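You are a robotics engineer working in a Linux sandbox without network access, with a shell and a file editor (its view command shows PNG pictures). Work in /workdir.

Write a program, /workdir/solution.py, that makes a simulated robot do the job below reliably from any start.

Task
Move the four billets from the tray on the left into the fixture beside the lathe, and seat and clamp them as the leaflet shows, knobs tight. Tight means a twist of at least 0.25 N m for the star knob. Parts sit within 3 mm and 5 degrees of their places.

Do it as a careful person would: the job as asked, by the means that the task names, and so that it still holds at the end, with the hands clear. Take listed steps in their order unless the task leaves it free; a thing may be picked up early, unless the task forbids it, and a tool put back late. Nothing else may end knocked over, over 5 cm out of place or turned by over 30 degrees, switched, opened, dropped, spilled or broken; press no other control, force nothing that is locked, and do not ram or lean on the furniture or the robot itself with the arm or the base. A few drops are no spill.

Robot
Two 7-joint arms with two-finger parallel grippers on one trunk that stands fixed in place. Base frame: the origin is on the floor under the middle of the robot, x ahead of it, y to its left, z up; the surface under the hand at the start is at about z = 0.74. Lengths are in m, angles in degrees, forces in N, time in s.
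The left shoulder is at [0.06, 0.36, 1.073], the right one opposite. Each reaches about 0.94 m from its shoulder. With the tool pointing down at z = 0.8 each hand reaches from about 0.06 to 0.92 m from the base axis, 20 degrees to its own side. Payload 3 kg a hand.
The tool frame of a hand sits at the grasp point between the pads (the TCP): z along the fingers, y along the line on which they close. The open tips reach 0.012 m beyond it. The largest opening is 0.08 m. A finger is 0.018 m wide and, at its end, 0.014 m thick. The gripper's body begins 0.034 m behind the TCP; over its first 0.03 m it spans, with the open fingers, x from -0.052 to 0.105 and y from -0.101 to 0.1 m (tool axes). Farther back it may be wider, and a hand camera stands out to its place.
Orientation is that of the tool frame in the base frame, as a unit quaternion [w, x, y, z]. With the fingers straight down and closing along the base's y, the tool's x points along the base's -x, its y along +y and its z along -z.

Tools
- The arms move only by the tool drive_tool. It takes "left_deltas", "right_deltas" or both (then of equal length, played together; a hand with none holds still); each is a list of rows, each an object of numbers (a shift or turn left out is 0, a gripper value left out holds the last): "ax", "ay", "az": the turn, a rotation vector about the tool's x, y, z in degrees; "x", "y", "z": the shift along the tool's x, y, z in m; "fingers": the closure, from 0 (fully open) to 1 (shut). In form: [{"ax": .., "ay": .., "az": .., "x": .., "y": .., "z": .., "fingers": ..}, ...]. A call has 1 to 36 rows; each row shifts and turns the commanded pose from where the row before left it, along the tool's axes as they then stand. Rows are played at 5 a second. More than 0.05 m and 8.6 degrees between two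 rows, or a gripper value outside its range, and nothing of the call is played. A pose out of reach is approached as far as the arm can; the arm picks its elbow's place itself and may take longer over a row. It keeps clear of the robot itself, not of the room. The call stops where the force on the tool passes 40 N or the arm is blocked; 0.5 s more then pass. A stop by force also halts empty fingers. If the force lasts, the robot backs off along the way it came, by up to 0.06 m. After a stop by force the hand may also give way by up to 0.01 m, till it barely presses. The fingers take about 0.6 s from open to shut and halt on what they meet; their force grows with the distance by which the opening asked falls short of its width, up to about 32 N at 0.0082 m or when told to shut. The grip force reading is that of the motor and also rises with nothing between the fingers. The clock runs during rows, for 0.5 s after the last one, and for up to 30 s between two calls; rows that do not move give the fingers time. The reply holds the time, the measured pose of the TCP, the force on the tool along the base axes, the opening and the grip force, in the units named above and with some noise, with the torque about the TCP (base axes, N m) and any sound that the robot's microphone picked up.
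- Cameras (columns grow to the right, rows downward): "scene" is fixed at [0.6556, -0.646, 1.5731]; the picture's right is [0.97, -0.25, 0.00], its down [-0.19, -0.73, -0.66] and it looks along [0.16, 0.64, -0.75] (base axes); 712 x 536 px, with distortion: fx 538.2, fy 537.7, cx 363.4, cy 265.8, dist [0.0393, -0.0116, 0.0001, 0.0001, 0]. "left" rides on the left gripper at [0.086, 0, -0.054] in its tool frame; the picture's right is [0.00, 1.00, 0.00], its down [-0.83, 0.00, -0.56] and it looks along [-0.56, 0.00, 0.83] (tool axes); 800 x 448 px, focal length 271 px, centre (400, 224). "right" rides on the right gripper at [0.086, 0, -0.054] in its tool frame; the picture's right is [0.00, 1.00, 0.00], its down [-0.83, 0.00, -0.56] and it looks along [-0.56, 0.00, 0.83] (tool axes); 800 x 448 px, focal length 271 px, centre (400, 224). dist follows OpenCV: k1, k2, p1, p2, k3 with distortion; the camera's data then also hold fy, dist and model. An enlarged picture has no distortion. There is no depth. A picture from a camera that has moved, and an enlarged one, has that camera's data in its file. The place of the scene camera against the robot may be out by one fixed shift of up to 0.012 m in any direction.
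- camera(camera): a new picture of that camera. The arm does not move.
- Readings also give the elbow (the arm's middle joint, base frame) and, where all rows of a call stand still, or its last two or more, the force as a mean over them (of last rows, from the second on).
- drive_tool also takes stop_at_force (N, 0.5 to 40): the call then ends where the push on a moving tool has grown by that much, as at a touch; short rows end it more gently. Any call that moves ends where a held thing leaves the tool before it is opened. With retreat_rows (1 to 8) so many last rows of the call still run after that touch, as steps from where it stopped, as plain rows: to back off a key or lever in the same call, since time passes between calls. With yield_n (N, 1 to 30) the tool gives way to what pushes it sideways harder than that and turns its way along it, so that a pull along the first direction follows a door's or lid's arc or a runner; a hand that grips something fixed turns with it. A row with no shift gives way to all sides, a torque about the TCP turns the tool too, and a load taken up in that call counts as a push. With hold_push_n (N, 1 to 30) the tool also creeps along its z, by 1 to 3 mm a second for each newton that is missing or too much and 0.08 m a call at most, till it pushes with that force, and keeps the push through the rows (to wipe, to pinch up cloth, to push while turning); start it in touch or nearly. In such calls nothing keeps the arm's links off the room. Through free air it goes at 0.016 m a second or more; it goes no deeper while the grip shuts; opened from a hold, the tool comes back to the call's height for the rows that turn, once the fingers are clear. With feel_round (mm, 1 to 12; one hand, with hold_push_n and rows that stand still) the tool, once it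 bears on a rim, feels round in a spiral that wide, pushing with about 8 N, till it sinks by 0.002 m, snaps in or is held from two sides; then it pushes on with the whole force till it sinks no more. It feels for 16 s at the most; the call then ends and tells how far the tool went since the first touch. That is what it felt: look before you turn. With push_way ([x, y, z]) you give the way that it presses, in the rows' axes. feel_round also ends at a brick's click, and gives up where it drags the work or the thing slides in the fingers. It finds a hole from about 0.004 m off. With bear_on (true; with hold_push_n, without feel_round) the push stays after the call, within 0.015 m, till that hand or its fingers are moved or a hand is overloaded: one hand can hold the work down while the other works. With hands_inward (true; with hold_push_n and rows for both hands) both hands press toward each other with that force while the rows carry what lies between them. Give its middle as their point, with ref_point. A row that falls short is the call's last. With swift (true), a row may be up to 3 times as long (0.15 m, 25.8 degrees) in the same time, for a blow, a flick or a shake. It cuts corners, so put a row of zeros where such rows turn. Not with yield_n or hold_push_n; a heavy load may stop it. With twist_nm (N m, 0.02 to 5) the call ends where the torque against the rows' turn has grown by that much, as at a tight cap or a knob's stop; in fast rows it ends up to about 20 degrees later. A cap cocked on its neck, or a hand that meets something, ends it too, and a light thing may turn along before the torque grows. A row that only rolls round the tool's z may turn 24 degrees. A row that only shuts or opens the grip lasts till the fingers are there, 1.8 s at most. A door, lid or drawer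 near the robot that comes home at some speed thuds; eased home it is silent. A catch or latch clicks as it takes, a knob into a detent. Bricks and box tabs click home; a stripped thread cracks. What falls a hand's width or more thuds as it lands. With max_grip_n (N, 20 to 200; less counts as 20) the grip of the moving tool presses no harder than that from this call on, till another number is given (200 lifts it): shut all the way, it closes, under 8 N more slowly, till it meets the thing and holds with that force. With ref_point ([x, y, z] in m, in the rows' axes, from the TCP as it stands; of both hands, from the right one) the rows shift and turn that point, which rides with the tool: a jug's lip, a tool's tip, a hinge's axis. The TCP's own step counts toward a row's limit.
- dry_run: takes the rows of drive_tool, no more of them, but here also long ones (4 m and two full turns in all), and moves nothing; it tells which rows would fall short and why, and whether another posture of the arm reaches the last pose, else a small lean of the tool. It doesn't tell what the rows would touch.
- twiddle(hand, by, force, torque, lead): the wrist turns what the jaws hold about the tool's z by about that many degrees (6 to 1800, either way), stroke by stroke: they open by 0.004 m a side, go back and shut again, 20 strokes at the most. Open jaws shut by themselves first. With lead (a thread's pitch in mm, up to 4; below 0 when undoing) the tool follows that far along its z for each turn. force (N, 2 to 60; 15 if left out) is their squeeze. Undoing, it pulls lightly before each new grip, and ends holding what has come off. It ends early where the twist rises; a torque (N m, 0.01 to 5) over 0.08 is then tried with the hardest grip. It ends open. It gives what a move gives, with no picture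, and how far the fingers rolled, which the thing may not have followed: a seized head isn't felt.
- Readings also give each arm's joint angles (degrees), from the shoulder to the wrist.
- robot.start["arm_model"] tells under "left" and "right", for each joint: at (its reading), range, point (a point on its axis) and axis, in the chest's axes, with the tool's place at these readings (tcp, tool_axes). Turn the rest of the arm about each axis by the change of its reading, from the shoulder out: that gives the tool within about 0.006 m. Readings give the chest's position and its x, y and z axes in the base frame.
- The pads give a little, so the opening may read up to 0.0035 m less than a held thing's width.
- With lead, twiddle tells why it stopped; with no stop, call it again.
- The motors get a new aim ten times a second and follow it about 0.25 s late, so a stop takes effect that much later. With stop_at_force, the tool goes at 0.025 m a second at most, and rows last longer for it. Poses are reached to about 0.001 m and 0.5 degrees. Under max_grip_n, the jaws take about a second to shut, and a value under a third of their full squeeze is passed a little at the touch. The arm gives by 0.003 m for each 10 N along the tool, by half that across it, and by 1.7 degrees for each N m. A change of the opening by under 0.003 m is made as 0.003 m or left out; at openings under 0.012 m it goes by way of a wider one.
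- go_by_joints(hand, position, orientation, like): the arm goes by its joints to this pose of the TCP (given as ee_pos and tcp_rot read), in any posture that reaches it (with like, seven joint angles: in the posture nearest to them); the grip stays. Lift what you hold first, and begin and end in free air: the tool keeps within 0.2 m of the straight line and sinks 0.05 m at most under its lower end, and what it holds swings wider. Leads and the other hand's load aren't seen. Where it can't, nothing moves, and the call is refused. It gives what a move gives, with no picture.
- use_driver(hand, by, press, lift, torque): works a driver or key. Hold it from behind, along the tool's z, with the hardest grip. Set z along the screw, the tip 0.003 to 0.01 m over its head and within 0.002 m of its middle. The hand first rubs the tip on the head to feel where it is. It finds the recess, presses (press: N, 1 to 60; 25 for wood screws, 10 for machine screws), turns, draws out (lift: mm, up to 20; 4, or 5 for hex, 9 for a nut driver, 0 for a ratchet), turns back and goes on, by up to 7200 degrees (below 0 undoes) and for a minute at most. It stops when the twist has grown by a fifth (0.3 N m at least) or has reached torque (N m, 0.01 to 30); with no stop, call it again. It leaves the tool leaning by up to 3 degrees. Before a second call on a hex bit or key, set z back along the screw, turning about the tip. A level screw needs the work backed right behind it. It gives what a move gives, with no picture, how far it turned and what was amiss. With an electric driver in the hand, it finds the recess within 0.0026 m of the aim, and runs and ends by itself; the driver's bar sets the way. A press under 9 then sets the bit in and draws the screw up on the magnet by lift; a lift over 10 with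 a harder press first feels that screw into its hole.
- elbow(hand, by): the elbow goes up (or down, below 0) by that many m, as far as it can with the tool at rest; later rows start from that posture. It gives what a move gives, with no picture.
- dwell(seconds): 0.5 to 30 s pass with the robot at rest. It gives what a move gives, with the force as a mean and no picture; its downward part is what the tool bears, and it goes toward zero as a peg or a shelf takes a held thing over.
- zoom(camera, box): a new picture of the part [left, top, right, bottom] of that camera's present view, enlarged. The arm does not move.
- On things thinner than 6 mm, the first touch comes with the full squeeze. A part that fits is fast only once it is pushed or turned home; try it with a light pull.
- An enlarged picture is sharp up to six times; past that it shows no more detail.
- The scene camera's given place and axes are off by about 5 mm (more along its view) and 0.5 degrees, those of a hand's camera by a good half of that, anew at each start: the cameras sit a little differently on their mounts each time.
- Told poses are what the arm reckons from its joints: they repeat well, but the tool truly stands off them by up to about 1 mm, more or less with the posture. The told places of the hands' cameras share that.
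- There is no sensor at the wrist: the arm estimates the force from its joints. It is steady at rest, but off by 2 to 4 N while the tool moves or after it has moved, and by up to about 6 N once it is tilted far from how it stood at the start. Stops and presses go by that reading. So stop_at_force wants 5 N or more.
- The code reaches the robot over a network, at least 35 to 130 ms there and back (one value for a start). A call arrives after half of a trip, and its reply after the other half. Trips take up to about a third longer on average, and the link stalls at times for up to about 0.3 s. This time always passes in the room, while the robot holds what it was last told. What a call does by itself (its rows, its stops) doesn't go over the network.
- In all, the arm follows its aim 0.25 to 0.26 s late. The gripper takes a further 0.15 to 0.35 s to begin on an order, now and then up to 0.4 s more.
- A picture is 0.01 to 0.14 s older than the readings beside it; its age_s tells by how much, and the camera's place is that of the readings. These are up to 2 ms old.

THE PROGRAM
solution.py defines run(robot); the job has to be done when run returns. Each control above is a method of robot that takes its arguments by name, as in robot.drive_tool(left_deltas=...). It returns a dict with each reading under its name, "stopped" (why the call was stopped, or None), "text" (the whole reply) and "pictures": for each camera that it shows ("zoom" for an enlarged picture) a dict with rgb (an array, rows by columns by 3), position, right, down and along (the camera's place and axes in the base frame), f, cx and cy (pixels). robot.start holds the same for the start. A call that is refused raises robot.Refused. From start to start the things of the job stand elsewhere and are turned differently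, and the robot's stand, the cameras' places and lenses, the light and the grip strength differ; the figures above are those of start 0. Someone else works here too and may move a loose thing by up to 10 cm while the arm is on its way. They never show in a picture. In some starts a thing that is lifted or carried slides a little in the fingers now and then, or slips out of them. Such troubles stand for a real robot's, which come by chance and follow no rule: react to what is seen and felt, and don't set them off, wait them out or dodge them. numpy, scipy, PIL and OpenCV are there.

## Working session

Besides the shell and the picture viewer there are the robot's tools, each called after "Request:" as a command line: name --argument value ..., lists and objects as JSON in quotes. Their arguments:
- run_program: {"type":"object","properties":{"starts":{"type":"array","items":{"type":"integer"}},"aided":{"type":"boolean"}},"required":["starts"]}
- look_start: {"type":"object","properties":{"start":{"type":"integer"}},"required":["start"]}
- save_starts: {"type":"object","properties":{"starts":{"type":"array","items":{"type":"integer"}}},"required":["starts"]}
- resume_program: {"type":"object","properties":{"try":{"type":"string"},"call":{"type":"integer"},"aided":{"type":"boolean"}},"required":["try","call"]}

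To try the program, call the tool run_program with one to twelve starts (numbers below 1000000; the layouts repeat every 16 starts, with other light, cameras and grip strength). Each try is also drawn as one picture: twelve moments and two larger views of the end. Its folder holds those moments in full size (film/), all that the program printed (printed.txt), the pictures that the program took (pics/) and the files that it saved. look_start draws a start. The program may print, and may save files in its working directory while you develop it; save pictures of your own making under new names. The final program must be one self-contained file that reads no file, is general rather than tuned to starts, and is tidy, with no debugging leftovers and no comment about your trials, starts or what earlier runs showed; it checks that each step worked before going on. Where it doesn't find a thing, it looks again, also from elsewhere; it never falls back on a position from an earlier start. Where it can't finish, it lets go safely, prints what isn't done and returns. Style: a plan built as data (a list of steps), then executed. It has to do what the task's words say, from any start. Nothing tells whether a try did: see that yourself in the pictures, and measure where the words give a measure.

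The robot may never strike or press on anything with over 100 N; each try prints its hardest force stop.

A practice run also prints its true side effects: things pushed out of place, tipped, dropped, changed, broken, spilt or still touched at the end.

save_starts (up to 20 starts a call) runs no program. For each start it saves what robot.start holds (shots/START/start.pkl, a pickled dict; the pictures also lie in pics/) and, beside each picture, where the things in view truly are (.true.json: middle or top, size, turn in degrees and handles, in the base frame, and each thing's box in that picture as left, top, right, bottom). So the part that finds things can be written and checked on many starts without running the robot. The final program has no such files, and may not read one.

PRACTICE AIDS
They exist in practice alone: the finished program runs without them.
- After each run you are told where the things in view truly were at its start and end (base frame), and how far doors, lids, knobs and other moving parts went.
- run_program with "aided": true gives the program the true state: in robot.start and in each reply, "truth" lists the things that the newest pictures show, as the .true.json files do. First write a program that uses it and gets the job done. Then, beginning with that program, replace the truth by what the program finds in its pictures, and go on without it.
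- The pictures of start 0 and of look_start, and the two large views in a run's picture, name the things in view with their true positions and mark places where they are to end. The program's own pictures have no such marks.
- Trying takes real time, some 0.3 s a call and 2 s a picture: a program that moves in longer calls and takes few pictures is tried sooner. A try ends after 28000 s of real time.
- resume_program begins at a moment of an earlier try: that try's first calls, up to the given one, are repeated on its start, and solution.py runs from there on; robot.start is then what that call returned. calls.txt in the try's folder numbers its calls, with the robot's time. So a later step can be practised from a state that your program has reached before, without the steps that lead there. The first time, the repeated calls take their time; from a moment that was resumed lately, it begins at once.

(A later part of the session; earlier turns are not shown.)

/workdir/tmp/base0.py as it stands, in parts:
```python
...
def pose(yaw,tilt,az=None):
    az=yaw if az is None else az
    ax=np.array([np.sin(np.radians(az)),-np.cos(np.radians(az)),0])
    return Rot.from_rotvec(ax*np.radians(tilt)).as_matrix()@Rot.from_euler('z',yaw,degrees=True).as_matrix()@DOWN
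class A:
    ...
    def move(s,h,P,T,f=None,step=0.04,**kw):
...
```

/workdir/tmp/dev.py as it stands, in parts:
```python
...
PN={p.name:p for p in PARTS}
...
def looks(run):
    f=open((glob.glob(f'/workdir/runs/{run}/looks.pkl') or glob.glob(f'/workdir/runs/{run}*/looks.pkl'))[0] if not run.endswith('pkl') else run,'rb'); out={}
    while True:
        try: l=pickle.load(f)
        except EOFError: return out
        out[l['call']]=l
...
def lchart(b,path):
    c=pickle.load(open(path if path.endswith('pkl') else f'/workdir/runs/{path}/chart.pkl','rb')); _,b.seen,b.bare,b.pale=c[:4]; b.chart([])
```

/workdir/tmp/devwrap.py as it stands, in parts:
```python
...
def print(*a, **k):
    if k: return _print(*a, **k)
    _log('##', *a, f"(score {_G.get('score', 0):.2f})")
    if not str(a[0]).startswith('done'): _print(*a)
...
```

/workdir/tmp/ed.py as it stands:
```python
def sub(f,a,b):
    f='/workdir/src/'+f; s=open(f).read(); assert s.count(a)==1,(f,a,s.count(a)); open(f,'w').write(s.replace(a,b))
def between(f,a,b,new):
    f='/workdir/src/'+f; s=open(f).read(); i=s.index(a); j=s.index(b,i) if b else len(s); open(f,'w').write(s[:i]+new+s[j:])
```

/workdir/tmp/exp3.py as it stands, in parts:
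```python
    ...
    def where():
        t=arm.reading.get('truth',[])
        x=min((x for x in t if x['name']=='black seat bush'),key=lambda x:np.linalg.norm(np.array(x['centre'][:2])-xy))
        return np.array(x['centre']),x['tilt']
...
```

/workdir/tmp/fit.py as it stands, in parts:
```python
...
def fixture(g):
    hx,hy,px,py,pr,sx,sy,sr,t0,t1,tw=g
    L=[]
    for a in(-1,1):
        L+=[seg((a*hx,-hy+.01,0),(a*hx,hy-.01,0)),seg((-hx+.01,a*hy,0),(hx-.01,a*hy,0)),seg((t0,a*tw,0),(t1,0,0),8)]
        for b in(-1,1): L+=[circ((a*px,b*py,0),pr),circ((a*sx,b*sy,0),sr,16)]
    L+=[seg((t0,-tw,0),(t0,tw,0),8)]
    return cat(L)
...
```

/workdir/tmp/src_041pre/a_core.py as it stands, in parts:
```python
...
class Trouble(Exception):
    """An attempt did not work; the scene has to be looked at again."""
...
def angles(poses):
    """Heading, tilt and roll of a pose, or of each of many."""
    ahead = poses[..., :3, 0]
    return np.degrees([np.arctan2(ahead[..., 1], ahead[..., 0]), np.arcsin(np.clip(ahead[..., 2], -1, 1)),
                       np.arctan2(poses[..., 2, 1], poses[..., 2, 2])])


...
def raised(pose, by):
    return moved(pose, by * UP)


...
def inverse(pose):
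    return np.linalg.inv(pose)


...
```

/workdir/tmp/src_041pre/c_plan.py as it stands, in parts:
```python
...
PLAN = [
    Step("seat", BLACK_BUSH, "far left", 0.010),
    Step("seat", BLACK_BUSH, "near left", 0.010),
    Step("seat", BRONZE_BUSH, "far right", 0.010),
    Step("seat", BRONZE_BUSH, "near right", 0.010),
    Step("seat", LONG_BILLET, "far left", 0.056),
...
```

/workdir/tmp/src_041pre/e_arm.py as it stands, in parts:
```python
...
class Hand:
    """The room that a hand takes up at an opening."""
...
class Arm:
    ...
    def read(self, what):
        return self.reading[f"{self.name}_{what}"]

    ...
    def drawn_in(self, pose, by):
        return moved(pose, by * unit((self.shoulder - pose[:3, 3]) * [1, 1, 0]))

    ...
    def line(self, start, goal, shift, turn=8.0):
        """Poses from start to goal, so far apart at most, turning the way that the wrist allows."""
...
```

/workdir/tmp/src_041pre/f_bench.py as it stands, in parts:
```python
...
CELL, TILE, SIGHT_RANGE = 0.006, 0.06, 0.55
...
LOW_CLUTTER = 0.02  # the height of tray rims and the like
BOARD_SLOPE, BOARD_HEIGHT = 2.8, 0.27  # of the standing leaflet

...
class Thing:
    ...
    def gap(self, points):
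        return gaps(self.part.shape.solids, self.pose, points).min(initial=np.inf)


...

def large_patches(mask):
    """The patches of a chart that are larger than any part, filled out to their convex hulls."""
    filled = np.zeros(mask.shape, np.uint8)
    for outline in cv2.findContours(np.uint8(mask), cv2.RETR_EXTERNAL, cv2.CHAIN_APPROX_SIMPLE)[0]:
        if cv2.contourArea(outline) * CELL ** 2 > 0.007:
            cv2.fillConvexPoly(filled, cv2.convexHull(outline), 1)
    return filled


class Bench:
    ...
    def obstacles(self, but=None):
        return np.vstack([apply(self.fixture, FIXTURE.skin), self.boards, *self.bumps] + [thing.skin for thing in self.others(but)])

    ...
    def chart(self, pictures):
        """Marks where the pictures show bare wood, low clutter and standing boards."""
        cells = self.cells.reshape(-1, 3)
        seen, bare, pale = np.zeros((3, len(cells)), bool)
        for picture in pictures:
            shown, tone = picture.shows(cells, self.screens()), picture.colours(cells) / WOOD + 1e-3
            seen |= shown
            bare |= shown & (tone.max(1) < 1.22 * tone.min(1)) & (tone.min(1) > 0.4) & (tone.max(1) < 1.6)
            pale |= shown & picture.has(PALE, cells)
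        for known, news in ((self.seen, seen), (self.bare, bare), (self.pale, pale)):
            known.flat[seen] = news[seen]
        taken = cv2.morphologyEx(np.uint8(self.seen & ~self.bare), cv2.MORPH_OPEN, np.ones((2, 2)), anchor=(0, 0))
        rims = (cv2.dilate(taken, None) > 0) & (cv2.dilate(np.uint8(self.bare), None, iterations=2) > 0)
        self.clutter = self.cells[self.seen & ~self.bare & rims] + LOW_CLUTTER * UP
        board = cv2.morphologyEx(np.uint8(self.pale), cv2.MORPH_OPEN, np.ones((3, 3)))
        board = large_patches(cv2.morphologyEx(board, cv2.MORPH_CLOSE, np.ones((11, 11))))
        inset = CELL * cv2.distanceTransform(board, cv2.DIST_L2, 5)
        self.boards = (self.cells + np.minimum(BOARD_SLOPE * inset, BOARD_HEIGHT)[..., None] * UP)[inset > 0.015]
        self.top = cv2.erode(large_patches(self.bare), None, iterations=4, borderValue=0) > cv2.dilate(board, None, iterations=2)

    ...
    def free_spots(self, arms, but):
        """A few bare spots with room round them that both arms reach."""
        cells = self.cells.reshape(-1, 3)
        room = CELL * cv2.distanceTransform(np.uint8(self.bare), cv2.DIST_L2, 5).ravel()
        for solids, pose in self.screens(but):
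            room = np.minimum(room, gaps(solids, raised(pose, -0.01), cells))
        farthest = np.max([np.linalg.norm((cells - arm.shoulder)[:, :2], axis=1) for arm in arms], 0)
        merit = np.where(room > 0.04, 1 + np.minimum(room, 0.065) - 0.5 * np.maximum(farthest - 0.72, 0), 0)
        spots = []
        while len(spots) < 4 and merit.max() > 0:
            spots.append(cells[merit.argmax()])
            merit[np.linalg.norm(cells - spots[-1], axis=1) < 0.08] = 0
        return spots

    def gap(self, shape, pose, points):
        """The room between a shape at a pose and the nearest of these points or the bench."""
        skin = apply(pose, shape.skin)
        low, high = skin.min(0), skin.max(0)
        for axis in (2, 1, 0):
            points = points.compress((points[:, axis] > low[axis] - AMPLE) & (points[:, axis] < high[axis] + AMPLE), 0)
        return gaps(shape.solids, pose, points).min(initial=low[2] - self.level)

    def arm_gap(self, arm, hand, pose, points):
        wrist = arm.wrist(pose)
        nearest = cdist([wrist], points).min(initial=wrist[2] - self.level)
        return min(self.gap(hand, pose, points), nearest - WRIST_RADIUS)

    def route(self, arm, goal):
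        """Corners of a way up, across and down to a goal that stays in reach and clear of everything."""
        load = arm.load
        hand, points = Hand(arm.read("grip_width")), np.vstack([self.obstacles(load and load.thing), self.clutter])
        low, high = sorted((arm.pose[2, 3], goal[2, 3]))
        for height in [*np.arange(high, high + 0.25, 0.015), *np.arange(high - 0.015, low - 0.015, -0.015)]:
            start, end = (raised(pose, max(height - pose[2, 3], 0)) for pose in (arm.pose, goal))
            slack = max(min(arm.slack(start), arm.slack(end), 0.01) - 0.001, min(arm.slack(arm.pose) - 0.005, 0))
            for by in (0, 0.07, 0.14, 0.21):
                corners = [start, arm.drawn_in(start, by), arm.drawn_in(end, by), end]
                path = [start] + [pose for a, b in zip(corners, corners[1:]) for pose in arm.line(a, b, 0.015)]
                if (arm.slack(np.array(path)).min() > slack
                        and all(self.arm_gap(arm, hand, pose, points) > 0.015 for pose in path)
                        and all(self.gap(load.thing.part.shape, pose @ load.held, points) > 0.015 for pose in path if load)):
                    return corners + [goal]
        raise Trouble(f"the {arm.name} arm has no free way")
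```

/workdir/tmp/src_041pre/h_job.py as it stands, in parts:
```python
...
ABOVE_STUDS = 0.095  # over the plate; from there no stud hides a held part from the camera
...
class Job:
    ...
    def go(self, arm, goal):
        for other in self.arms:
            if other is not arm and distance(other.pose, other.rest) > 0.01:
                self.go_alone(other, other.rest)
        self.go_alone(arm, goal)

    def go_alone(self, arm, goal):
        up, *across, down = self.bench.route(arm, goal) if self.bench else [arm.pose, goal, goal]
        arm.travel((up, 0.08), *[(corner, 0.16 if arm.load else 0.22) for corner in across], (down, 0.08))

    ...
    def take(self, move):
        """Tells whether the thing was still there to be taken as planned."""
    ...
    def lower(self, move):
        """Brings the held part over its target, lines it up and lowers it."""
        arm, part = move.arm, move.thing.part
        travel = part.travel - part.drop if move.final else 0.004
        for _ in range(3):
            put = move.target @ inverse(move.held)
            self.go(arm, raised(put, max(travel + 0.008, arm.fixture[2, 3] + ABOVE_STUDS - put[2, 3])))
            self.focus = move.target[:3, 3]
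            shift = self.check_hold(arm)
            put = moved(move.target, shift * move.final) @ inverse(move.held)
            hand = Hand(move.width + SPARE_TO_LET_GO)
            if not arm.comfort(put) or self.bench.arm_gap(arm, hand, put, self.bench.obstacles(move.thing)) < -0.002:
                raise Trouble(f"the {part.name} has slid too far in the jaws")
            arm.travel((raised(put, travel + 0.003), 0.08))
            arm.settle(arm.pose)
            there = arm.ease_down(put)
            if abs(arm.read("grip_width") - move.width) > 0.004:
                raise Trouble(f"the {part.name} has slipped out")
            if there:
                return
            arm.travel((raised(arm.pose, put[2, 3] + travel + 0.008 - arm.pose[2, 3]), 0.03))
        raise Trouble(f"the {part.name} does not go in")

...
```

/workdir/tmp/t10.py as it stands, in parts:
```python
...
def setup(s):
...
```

View /workdir/tmp/a.png

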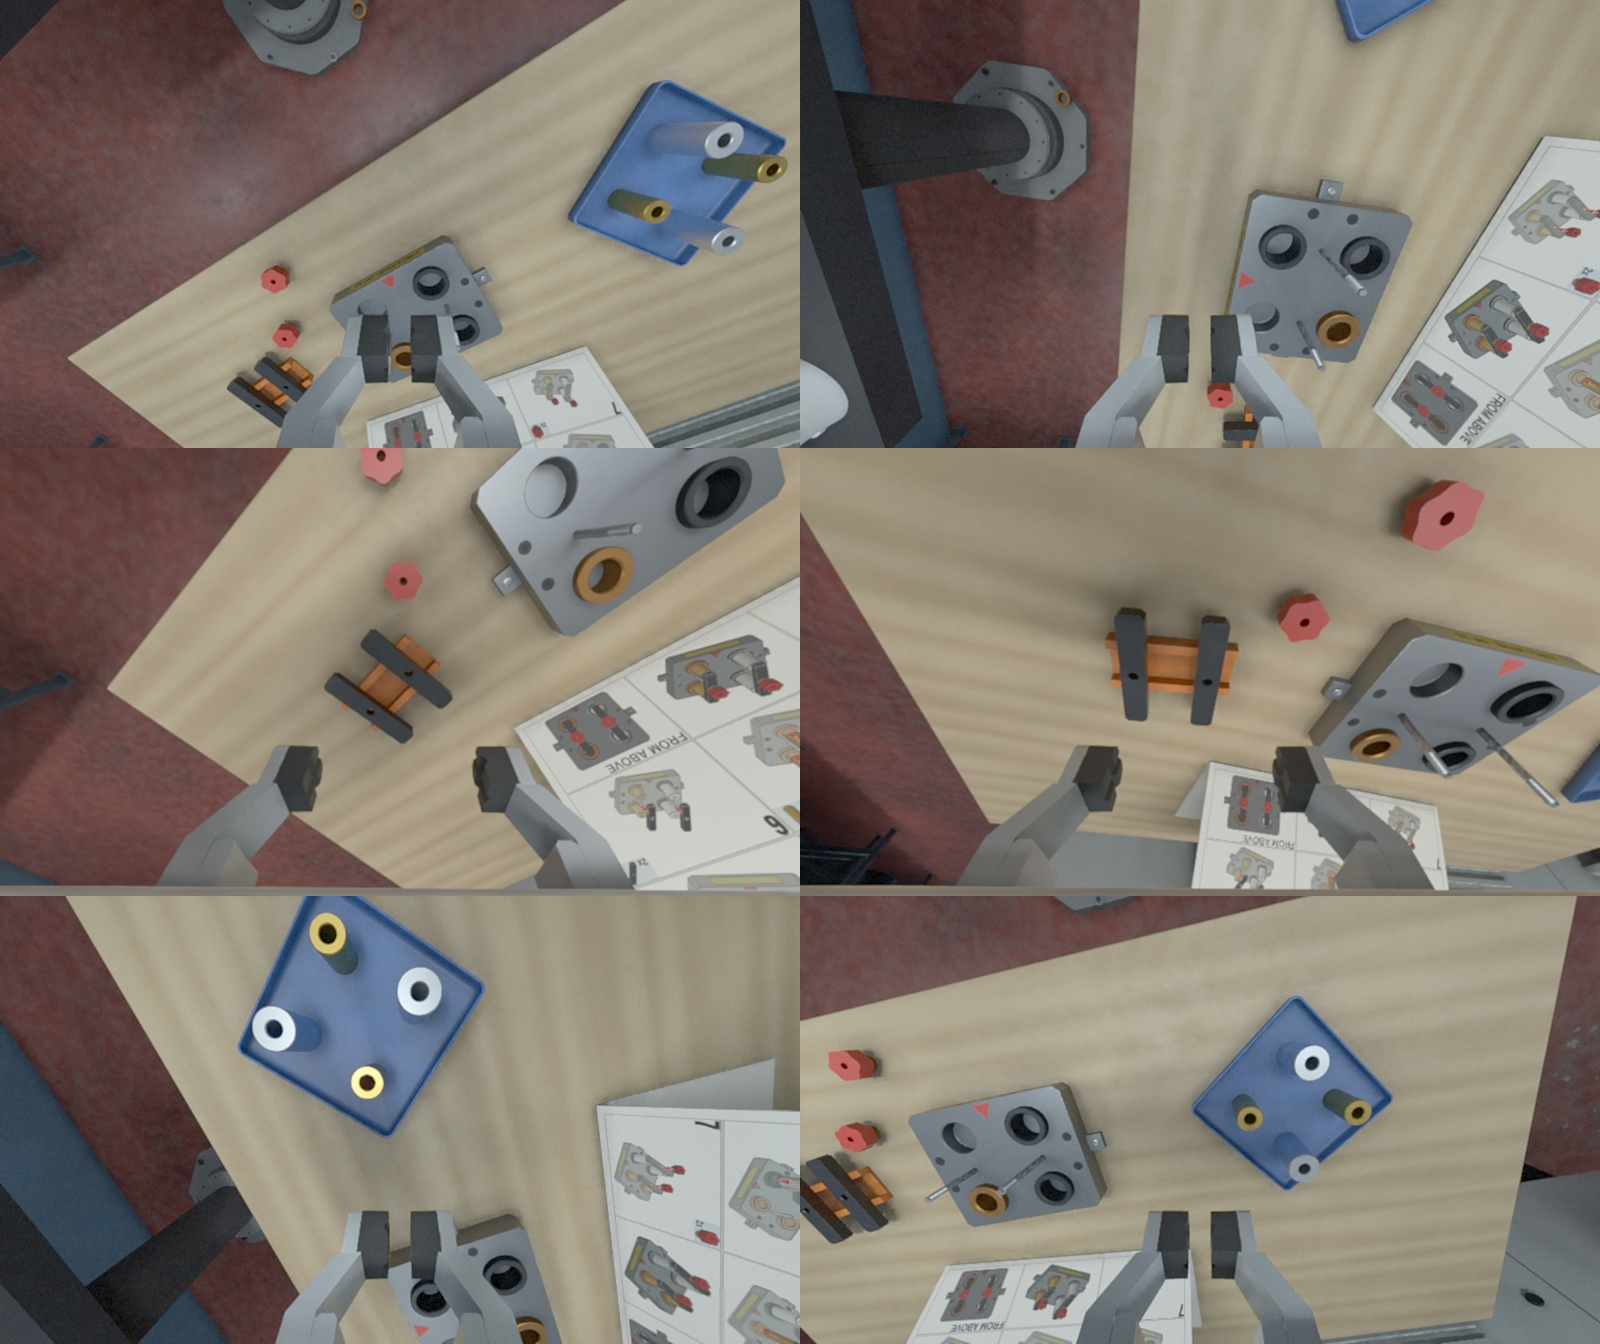

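```bash
cd /workdir; for f in runs/*/trace.txt; do if grep -q "left the tool\|slipped" $f && ! grep -q DROP $f; then echo "== $f"; python - $f <<'E'
import sys,re
L=open(sys.argv[1]).read().split('\n')
for i,l in enumerate(L):
    if ' stop ' in l and 'left the tool' in l or '##' in l and 'slipped' in l:
        mv=[x for x in L[:i] if 'MOVE' in x][-1:]; tk=[x for x in L[:i] if 'took' in x][-1:]
        for x in mv+tk: print('  ',x[:190])
        print('  ',l[:90]); print('  ',L[i+1][:100])
        nx=[x for x in L[i:] if 'seen True' in x or '  on True' in x][:1]
        for x in nx: print('  ->',x[:130])
E
fi; done
```

```text
== runs/022_start9/trace.txt
   [206 342s] MOVE right long aluminium billet final 0.52 pick [612.7 201.  807. ] [90. 22. -0.] sl 63 put [828.3  -0.8 818.5] [15.1 22.  -0. ] sl 23
   [217 365s]   took True 0.0357 36.9
   [218 367s]    stop drive_tool stopped in row 5 (right hand): the held thing left the tool;
   [218 367s] ## seat the far left long aluminium billet: the right arm did not get there: stopped in r
== runs/023_start49/trace.txt
   [98 200s 216r] MOVE left bronze seat bush relay 0.05 w52 lean 0>0 pick [890.9  95.  769.6] [ 0. 34.  0.] sl 9 put [611.7 -98.9 771.3] [-75.  34.   0.] sl 149
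   [105 221s 229r]   took True 0.0515 29.7
   [106 222s 231r]    stop drive_tool stopped in row 5 (left hand): the held thing left the t
   [106 222s 231r] ## seat the near right bronze seat bush: the left arm did not get there: stopped in 
   [206 378s 404r] MOVE left short brass billet relay 0.2 w30 lean 0>0 pick [666.9 328.8 797.6] [-75.   0.   0.] sl 195 put [611.7 -98.9 795.3] [-90.   0.   0.] sl 86
   [212 389s 411r]   took True 0.03 30.1
   [213 392s 414r]    stop drive_tool stopped in row 10 (left hand): the held thing left the 
   [213 392s 414r] ## seat the far right short brass billet: the left arm did not get there: stopped in
== runs/027_start74/trace.txt
   [112 236s 314r] MOVE left bronze seat bush final 0.2 w52 lean 0>0 pick [862.3 175.4 770.1] [-15.  16.   0.] sl 26 put [731.8 -99.4 785.7] [-59.9  16.    0. ] sl 33
   [120 251s 326r]   took True 0.0509 29.8
   [121 256s 333r]    stop drive_tool stopped in row 23 (left hand): the held thing left the 
   [121 256s 333r]    afresh [-175.3 -209.2   97.9] [-10.5  -0.1 -38.6]
== runs/030_start10/trace.txt
   [64 154s 244r] MOVE left black seat bush final 0.49 w52 lean 0>0 pick [769.3 126.4 770.1] [-75.   0.   0.] sl 54 put [732.5   1.1 787. ] [-44.9   0.    0. ] sl 41
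   [71 168s 255r]   took True 0.0507 34.0
   [72 169s 257r]    stop drive_tool stopped in row 4 (left hand): the held thing left the to
   [72 169s 257r]    afresh [ 36.5 126.1 -33.4] [ -0.1  -0.2 -30.3]
== runs/033_start101/trace.txt
   [312 532s 668r] MOVE right star knob final 0.71 w38 lean 0>0 pick [ 647.5 -223.2  761.4] [82.9  8.   0. ] sl 202 put [780.9  -0.3 867.4] [59.8  8.   0. ] sl 25
   [320 546s 678r]   took True 0.0374 41.7
   [321 548s 679r]    stop drive_tool stopped in row 6 (right hand): the held thing left the 
   [321 548s 679r]    afresh [-132.6 -223.1  -44. ] [ 3.1 -0.2 22.5]
== runs/033_start96/trace.txt
   [76 171s 256r] MOVE left bronze seat bush relay 0.08 w52 lean 0>0 pick [721.2 197.7 771.1] [-75.   0.   0.] sl 119 put [612.7 -97.9 772.1] [-90.   0.   0.] sl 83
   [84 185s 267r]   took True 0.051 29.5
   [87 191s 277r]    stop drive_tool stopped in row 4 (left hand): the held thing left the to
   [87 191s 277r]    afresh [ 0.8 -0.1 36.1] [ 0.2 -0.4 -0.1]
   [197 364s 460r] MOVE left short brass billet relay 0.19 w30 lean 0>0 pick [839.9 411.2 796.7] [-15.   2.   0.] sl 29 put [612.7 -97.9 796.1] [-90.   2.   0.] sl 90
   [205 377s 472r]   took True 0.0297 30.1
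   [208 387s 484r]    stop drive_tool stopped in row 4 (left hand): the held thing left the t
   [208 387s 484r]    afresh [ 0.4  0.4 11.6] [-0.4 -0.1 -0.3]
   [471 871s 999r] MOVE right star knob final 0.81 w38 lean 0>0 pick [ 630.7 -230.8  761.8] [78.  0.  0.] sl 211 put [780.6 -99.2 855.7] [60.  0.  0.] sl 41
   [481 895s 1014r]   took True 0.0375 29.9
   [482 896s 1016r]    stop drive_tool stopped in row 5 (right hand): the held thing left the
   [482 896s 1016r]    afresh [-149.6 -130.6  -41.4] [-0.1  0.3 18.3]
== runs/033_start97/trace.txt
   [76 154s 237r] MOVE right bronze seat bush final 0.13 w52 lean 0>0 pick [711.  139.9 769.4] [45. 12.  0.] sl 17 put [ 828.1 -100.4  784.4] [-0.2 12.   0. ] sl 28
   [85 177s 254r]   took True 0.0518 26.4
   [86 179s 255r]    stop drive_tool stopped in row 5 (right hand): the held thing left the t
   [86 179s 255r]    afresh [-116.9  239.9  -26.7] [ 9.3 -0.  44.1]
== runs/039_start6/trace.txt
   [111 888s 370r] MOVE right short brass billet final 0.68 w30 lean 0>0 pick [613.8 154.2 794.8] [105.  10.   0.] sl 63 put [ 828.9 -101.7  804.9] [-0.1 10.   0. ] sl 25
   [120 911s 392r]   took True 0.0294 34.9
   [121 915s 400r]    stop drive_tool stopped in row 18 (right hand): the held thing left the
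   [121 915s 400r]    SOUND 0001, 1.073]
  -> [137 990s 500r]   seen True strap clamp 0.77 [604.3 238.2 806.1] [ -45.7   89.9 -159.5] lean 90 err [ 3.4 -0.1  2.1] ttilt 90
   [137 990s 500r] MOVE right short brass billet final 0.67 w30 lean 0>0 pick [613.8 -13.8 794.8] [45. 10.  0.] sl 181 put [ 828.9 -101.7  804.9] [-0.1 10.   0. ] sl 25
   [146 1012s 521r]   took True 0.0294 34.8
   [147 1015s 527r]    stop drive_tool stopped in row 12 (right hand): the held thing left th
   [147 1015s 527r]    SOUND ], [0.0, 1.0, 0.0001], [0.0001, -0.0001, 1.0]]
  -> [156 1042s 562r]   seen True short brass billet 0.86 [607.4 -12.7 801.3] [0. 0. 0.] lean 0 err [ 1.4 -1.7 -0.7] ttilt 0
== runs/041_start115/trace.txt
   [105 208s 310r] MOVE left bronze seat bush relay 0.09 w52 lean 0>0 pick [886.8 118.  765.3] [-15.  32.   0.] sl 19 put [610.5 -95.2 767.4] [-75.  32.   0.] sl 148
   [114 231s 329r]   took True 0.0509 35.3
   [115 236s 337r]    stop drive_tool stopped in row 22 (left hand): the held thing left the 
   [115 236s 337r]    afresh [ 28.3 103.6   0.7] [ 9.9 -0.3 15.5]
  -> [225 642s 980r]   seen True strap clamp 0.78 [ 782.9 -309.6  769.5] [ 7.3 -0.2 -1.5] lean 1 
```

```bash
cd /workdir; cat tmp/ed.py; cat tmp/t10.py; grep -n "knob" runs/041_start117/trace.txt | sed -n 1,30p | cut -c1-170
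```

```text
def sub(f,a,b):
    f='/workdir/src/'+f; s=open(f).read(); assert s.count(a)==1,(f,a,s.count(a)); open(f,'w').write(s.replace(a,b))
def between(f,a,b,new):
    f='/workdir/src/'+f; s=open(f).read(); i=s.index(a); j=s.index(b,i) if b else len(s); open(f,'w').write(s[:i]+new+s[j:])
# kinematic dry test of the whole plan with truth poses, charts from the start pictures
exec(open('/workdir/tmp/dev.py').read())
import json,os
def truth_of(s):
    T={}
    for f in glob.glob(f'/workdir/shots/{s}/pics/*.true.json'):
        d=json.load(open(f))
        for t in (d if isinstance(d,list) else d.get('things',d.get('truth'))):
            if t['name'] in PN: T[(t['name'],tuple(np.round(t['centre'],3)))]=t
    return list(T.values())
def setup(s):
    st=pickle.load(open(f'/workdir/shots/{s}/start.pkl','rb'))
    job=Job(Fake(st)); fx=frame((.78,-.05,.77))
    job.bench=b=Bench(fx)
    b.things=[Thing(PN[t['name']],tpose(t)) for t in truth_of(s)]
    if os.path.exists(f'/workdir/tmp/chart{s+32}.pkl'):
        _,b.seen,b.bare,b.pale,b.clutter,b.boards=pickle.load(open(f'/workdir/tmp/chart{s+32}.pkl','rb'))
    else:
        ps=[a.picture(st['pictures'][a.name]) for a in job.arms]
        for p in ps:
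            around = apply(fx, ring(0.17, 72) - PLATE[2] * UP)
            p.balance=p.balance*WOOD/np.median(p.colours(around)[p.shows(around,[(FIXTURE.solids,fx)])],0)
        b.chart(ps)
    for a in job.arms:
        a.fixture=fx; a.reading=dict(st); a.pose=a.rest
        a.measured=(lambda a=a:a.pose)
        def follow(poses,a=a,**o):
            job.rows+=len(poses)
            if poses: a.pose=poses[-1]
            m=min([a.slack(p) for p in poses],default=1)
            if m<0: print('   !! slack',m)
            if 'twist_nm' in o: return 'twist'
        a.follow=follow
        def sf(o,a=a):
            a.reading[a.name+'_grip_width']=o or (a.load.width if a.load else job.w); a.reading[a.name+'_grasp_force']=0 if o else 25
            return o or (a.load.width if a.load else job.w)
        a.set_fingers=sf
        a.pull_up=lambda g,i:1
        a.reading[a.name+'_moment']=[0,0,0]
    job.rows=0
    job.check_on=lambda *a,**k:None; job.check_hold=lambda a:np.zeros(3)
    return job
if __name__=='__main__':
  for s in [int(a) for a in sys.argv[1:]] or range(16):
    job=setup(s); t=time.time(); out=[]
    take=job.take
    def tk(m):
        job.w=m.width; pick=m.start@inverse(m.held); put=m.target@inverse(m.held)
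        out.append(f"{m.arm.name[0]}{'' if m.final else '*'}{m.merit:.2f}/{angles(pick)[1]:.0f}")
        return take(m)
    job.take=tk
    print(s,len(job.bench.things),end=' ')
    for step in PLAN:
        job.cur=step.part
        try:
            for k in range(3):
                if getattr(job,step.action)(step): break
            else: out.append('LOOP')
        except Trouble as e: out.append(f'<{step}: {e}>'); break
    print(' '.join(out),'rows',job.rows,round(time.time()-t),'s',flush=True)
4:[32 60s 145r]       star knob [ 786.8 -413.2  765.3] [48.  0.  0.] lean 0 
5:[32 60s 145r]       star knob [ 647.5 -224.6  767.9] [53.3  0.   0. ] lean 0 
112:[315 489s 736r] MOVE right star knob final 0.71 w38 lean 0>0 pick [ 786.8 -413.2  759.3] [18.  8.  0.] sl 93 put [779.7  -0.9 867.5] [60.1  8.   0. ] sl 26
113:[318 494s 741r]   on True star knob 0.84 [ 787.3 -412.7  766.2] [47.9  0.  -0. ] lean 0 
118:[334 517s 775r]   on True star knob 0.86 [780.   -1.  874.2] [29.9  0.   0. ] lean 0 
120:[334 517s 775r] ## done: seat the left star knob (score 0.86)
131:[485 797s 1101r]   on True star knob 0.83 [779.6  -1.3 867.4] [2.3 0.  0. ] lean 0 
133:[485 797s 1101r] ## done: tighten the left star knob (score 0.83)
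134:[485 797s 1101r] MOVE right star knob final 0.8 w38 lean 0>0 pick [ 647.5 -224.6  761.9] [83.3  0.   0. ] sl 194 put [ 779.8 -100.9  855. ] [60.1  0.   0. ] sl 42
135:[488 803s 1106r]   on False star knob 0.15 [ 640.6 -213.1  780.3] [100.9 -25.8   2.3] lean 26 
136:[488 803s 1106r] ## seat the right star knob: the star knob is not where it should be (score 0.15)
138:[495 818s 1117r] stock True missing [('star knob', 1)]
140:[497 832s 1138r]   seen True star knob 0.75 [ 645.3 -154.9  766.2] [51.8  0.   0. ] lean 0 
141:[497 832s 1139r] MOVE right star knob final 0.79 w38 lean 0>0 pick [ 645.3 -154.9  760.2] [21.8  0.   0. ] sl 177 put [ 779.8 -100.9  855. ] [60.1  0.   0. ] sl 42
142:[500 838s 1144r]   on True star knob 0.78 [ 645.9 -154.7  766.2] [51.9  0.   0. ] lean 0 
147:[516 859s 1174r]   on True star knob 0.85 [ 779.7 -101.5  862.2] [30.6  0.   0. ] lean 0 
149:[516 859s 1174r] ## done: seat the right star knob (score 0.85)
160:[660 1132s 1470r]   on True star knob 0.82 [ 779.8 -101.2  854.2] [3.5 0.  0. ] lean 0 
162:[660 1132s 1470r] ## done: tighten the right star knob (score 0.82)
```

```bash
cd /workdir; python - <<'E'
exec(open('tmp/ed.py').read())
between('f_bench.py','    def route(self, arm, goal):',None,'''    def route(self, arm, goal):
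        """Corners of a way up, across and down to a goal that stays in reach and clear of everything.
        A load is kept low, and as far from the bench's front edge as the reach allows."""
        load = arm.load
        hand, points = Hand(arm.read("grip_width")), np.vstack([self.obstacles(load and load.thing), self.clutter])
        low, high = sorted((arm.pose[2, 3], goal[2, 3]))
        heights = [*np.arange(high, high + 0.25, 0.015), *np.arange(high - 0.015, low - 0.015, -0.015)]
        draws = sorted(itertools.product((0, 0.07, 0.14, 0.21), repeat=2), key=sum)
        for height, lift in itertools.product(heights, (LOW_CARRY, np.inf) if load else [np.inf]):
            start = raised(arm.pose, np.clip(height - arm.pose[2, 3], 0, lift))
            end = raised(goal, max(height - goal[2, 3], 0))
            slack = max(min(arm.slack(start), arm.slack(end), 0.01) - 0.001, min(arm.slack(arm.pose) - 0.005, 0))
            for here, there in draws:
                corners = [start, arm.drawn_in(start, here), arm.drawn_in(end, there), end]
                path = [start] + [pose for a, b in zip(corners, corners[1:]) for pose in arm.line(a, b, 0.015)]
                if (arm.slack(np.array(path)).min() > slack
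                        and all(self.arm_gap(arm, hand, pose, points) > 0.015 for pose in path)
                        and all(self.gap(load.thing.part.shape, pose @ load.held, points) > 0.015 for pose in path if load)):
                    return corners + [goal]
        raise Trouble(f"the {arm.name} arm has no free way")


''')
sub('f_bench.py','''BOARD_SLOPE, BOARD_HEIGHT''','''LOW_CARRY = 0.04  # a part that is lifted this far passes over a bush or a knob
BOARD_SLOPE, BOARD_HEIGHT''')
sub('f_bench.py','''        """A few bare spots with room round them that both arms reach."""''','''        """A few bare spots that both arms reach, with room round them and well away from the bench's edge."""''')
sub('f_bench.py','''        room = CELL * cv2.distanceTransform(np.uint8(self.bare), cv2.DIST_L2, 5).ravel()
''','''        room, inland = depth_in(self.bare).ravel(), depth_in(self.top).ravel()
''')
sub('f_bench.py','''        merit = np.where(room > 0.04, 1 + np.minimum(room, 0.065) - 0.5 * np.maximum(farthest - 0.72, 0), 0)
''','''        merit = 1 + np.minimum(room, 0.065) + np.minimum(inland, 0.09) - 0.5 * np.maximum(farthest - 0.72, 0)
        merit[room < 0.04] = 0
''')
sub('f_bench.py','''        inset = CELL * cv2.distanceTransform(board, cv2.DIST_L2, 5)
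''','''        inset = depth_in(board)
''')
sub('f_bench.py','''def large_patches(mask):''','''def depth_in(mask):
    """How far each cell of a chart lies within a mask."""
    return CELL * cv2.distanceTransform(np.uint8(mask), cv2.DIST_L2, 5)


def large_patches(mask):''')
sub('h_job.py','(corner, 0.16 if arm.load else 0.22)','(corner, 0.08 if arm.load else 0.22)')
sub('h_job.py','''            self.go(arm, raised(put, max(travel + 0.008, arm.fixture[2, 3] + ABOVE_STUDS - put[2, 3])))
''','''            above = arm.fixture[2, 3] + ABOVE_STUDS - put[2, 3] if move.final else LOW_CARRY
            self.go(arm, raised(put, max(travel + 0.008, above)))
''')
E
tail -5 src/f_bench.py; head -3 src/g_moves.py
cat > tmp/t25.py <<'E'
# kinematic dry test on the charts of a real run: prints stopovers and loaded routes
exec(open('/workdir/tmp/t10.py').read().split("if __name__")[0])
for run in sys.argv[1:]:
    s=int(run.split('start')[1])%16
    job=setup(s); b=job.bench
    L=looks(run); l=[l for l in L.values() if l['things'] and len(l['things'])==12][0]
    b.things=[Thing(PN[n],p,False) for n,p,_ in l['things']]; lchart(b,run)
    t=time.time(); out=[]; take=job.take
    def tk(m):
        job.w=m.width; pick=m.start@inverse(m.held)
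        out.append(f"{m.arm.name[0]}{m.merit:.2f}/{angles(pick)[1]:.0f}"+('' if m.final else f"*({m.target[0,3]:.2f},{m.target[1,3]:.2f})"))
        return take(m)
    job.take=tk
    route=b.route
    def rt(arm,goal):
        c=route(arm,goal)
        if arm.load: out[-1]+=f"[x{min(p[0,3] for p in c[1:3])*100:.0f} z{(c[0][2,3]-arm.pose[2,3])*100:.0f}>{(c[3][2,3]-arm.pose[2,3])*100:.0f}]"
        return c
    b.route=rt
    chart=b.chart
    for step in PLAN:
        try:
            for k in range(3):
                old=[(t,t.pose.copy()) for t in b.things]
                ok=getattr(job,step.action)(step)
                if ok: break
            else: out.append('LOOP')
        except Trouble as e: out.append(f'<{step}: {e}>'); break
    print(s,' '.join(out),'rows',job.rows,round(time.time()-t),'s',flush=True)
E
python tmp/t25.py 041_start106 041_start107 041_start108 041_start109 041_start115 041_start116
```

```text
                        and all(self.gap(load.thing.part.shape, pose @ load.held, points) > 0.015 for pose in path if load)):
                    return corners + [goal]
        raise Trouble(f"the {arm.name} arm has no free way")


# ---------------------------------------------------------------- choosing how to move a part

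SPARE_TO_TAKE, SPARE_TO_LET_GO = 0.014, 0.008  # opening of the jaws beyond a part's width
10 r0.08/18[x60 z4>14] l0.49/0[x73 z4>10] r0.29/10[x60 z4>13] l0.07/28[x69 z4>10] l0.51/22[x58 z4>7] l0.82/0[x73 z4>5] l0.20/0*(0.66,0.09)[x66 z4>4] r0.68/10[x66 z4>12] l0.68/12[x62 z4>7] r0.06/8[x65 z4>12] r0.04/22[x78 z4>11] r0.71/8[x68 z4>14] r0.81/0[x70 z4>13] rows 1465 36 s
11 r0.08/18[x70 z12>12] l0.31/6[x73 z4>11] r0.29/10[x60 z4>12] l0.04/-38[x70 z4>9] l0.51/22[x65 z8>8] l0.82/0[x73 z4>5] l0.20/0*(0.66,0.11)[x60 z4>4] r0.68/10[x66 z4>12] l0.68/12[x67 z4>7] r0.07/8[x65 z4>12] r0.05/0[x78 z4>12] r0.72/8[x61 z4>14] r0.81/0[x69 z4>12] rows 1568 16 s
12 r0.08/18[x60 z4>14] l0.43/2[x55 z4>10] r0.23/14[x73 z13>13] l0.06/28[x56 z9>9] l0.51/22[x57 z4>8] l0.82/0[x73 z4>5] l0.20/0*(0.65,0.09)[x65 z4>4] r0.68/10[x65 z4>12] l0.68/12[x62 z4>7] r0.07/8[x65 z4>12] r0.04/22[x71 z4>12] r0.72/8[x72 z4>14] r0.81/0[x63 z4>12] rows 1573 15 s
13 r0.08/18[x63 z4>14] l0.49/0[x67 z4>10] r0.23/14[x66 z4>13] l0.07/-44[x62 z9>9] l0.51/22[x67 z8>8] l0.82/0[x73 z4>5] l0.20/0*(0.65,0.09)[x62 z4>4] r0.68/10[x65 z4>12] l0.68/12[x67 z4>7] r0.06/10[x65 z4>12] r0.03/24[x78 z4>12] r0.72/8[x60 z4>14] r0.81/0[x72 z4>13] rows 1510 20 s
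3 r0.08/18[x63 z4>14] l0.47/0[x67 z4>10] r0.29/10[x60 z4>13] l0.08/28[x69 z4>10] l0.51/22[x65 z4>7] l0.82/0[x73 z4>6] l0.20/0*(0.66,0.11)[x60 z4>4] r0.68/10[x66 z4>12] l0.68/12[x62 z4>7] r0.07/8[x65 z4>12] r0.05/0[x78 z4>12] r0.70/8[x65 z4>14] r0.80/0[x61 z4>13] rows 1481 25 s
4 r0.08/18[x60 z4>14] l0.48/0[x73 z4>9] r0.29/10[x62 z4>12] l0.06/-44[x56 z4>9] l0.51/22[x57 z8>8] l0.82/0[x73 z4>5] l0.20/0*(0.64,-0.07)[x64 z4>4] r0.68/10[x64 z4>12] l0.68/12[x62 z4>6] r0.06/8[x65 z4>12] r0.04/22[x78 z4>12] r0.72/8[x62 z4>14] r0.81/0[x66 z4>12] rows 1492 19 s
```

```bash
cd /workdir; for s in 106 107 108 109 116; do grep MOVE runs/041_start$s/trace.txt | sed -E 's/.*MOVE (.)[a-z]* .* (final|relay) ([0-9.]*) .*pick \[[^]]*\] \[ *[^ ]* *([^ ]*) .*put \[ *([0-9]*)[^ ]* *(-?[0-9]*).*/\1\3\/\4\2(\5,\6)/' | sed -E 's/final\([^)]*\)//' | tr '\n' ' '; echo; done; head -3 runs/041_start106/trace.txt | cut -c1-200
```

```text
l0.07/18. l0.49/0. r0.12/10. l0.07/28. l0.52/22. l0.82/0. l0.2/0.relay(611,-97) r0.68/10. l0.68/12. r0.06/8. r0.03/26. r0.71/8. r0.79/0. 
r0.08/18. l0.31/6. r0.25/10. r0.25/10. l0.04/-38. l0.51/22. l0.82/0. l0.19/0.relay(611,-99) r0.67/10. l0.68/12. r0.07/8. r0.04/0. r0.72/8. r0.81/0. 
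l0.07/18. l0.43/2. r0.12/12. l0.05/28. l0.5/22. l0.82/0. l0.19/0.relay(612,-92) r0.67/10. l0.67/12. r0.07/8. r0.04/24. r0.72/8. r0.81/0. 
l0.07/18. l0.49/0. r0.15/12. l0.07/-44. l0.5/22. l0.82/0. l0.19/0.relay(613,-98) r0.68/10. l0.67/12. r0.06/10. r0.03/24. r0.72/8. r0.81/0. 
l0.07/18. l0.48/0. r0.15/8. l0.06/-44. l0.51/22. l0.82/0. l0.2/0.relay(611,-97) r0.68/10. l0.68/12. r0.06/8. r0.03/26. r0.71/8. r0.81/0. 
[12 17s 29r] cal right [780.3 -49.9 768.2] [-0.2  0.   0. ] mount [-1.7 -1.   3.1] [0.76, 0.76, 0.78, 0.84, 0.84]
[28 51s 69r] cal left [779.7 -49.9 770.4] [-0.1  0.   0. ] mount [-2.5  2.8 -3.8] [0.76, 0.78, 0.74, 0.76, 0.84]
[32 62s 143r] stock False missing []
```

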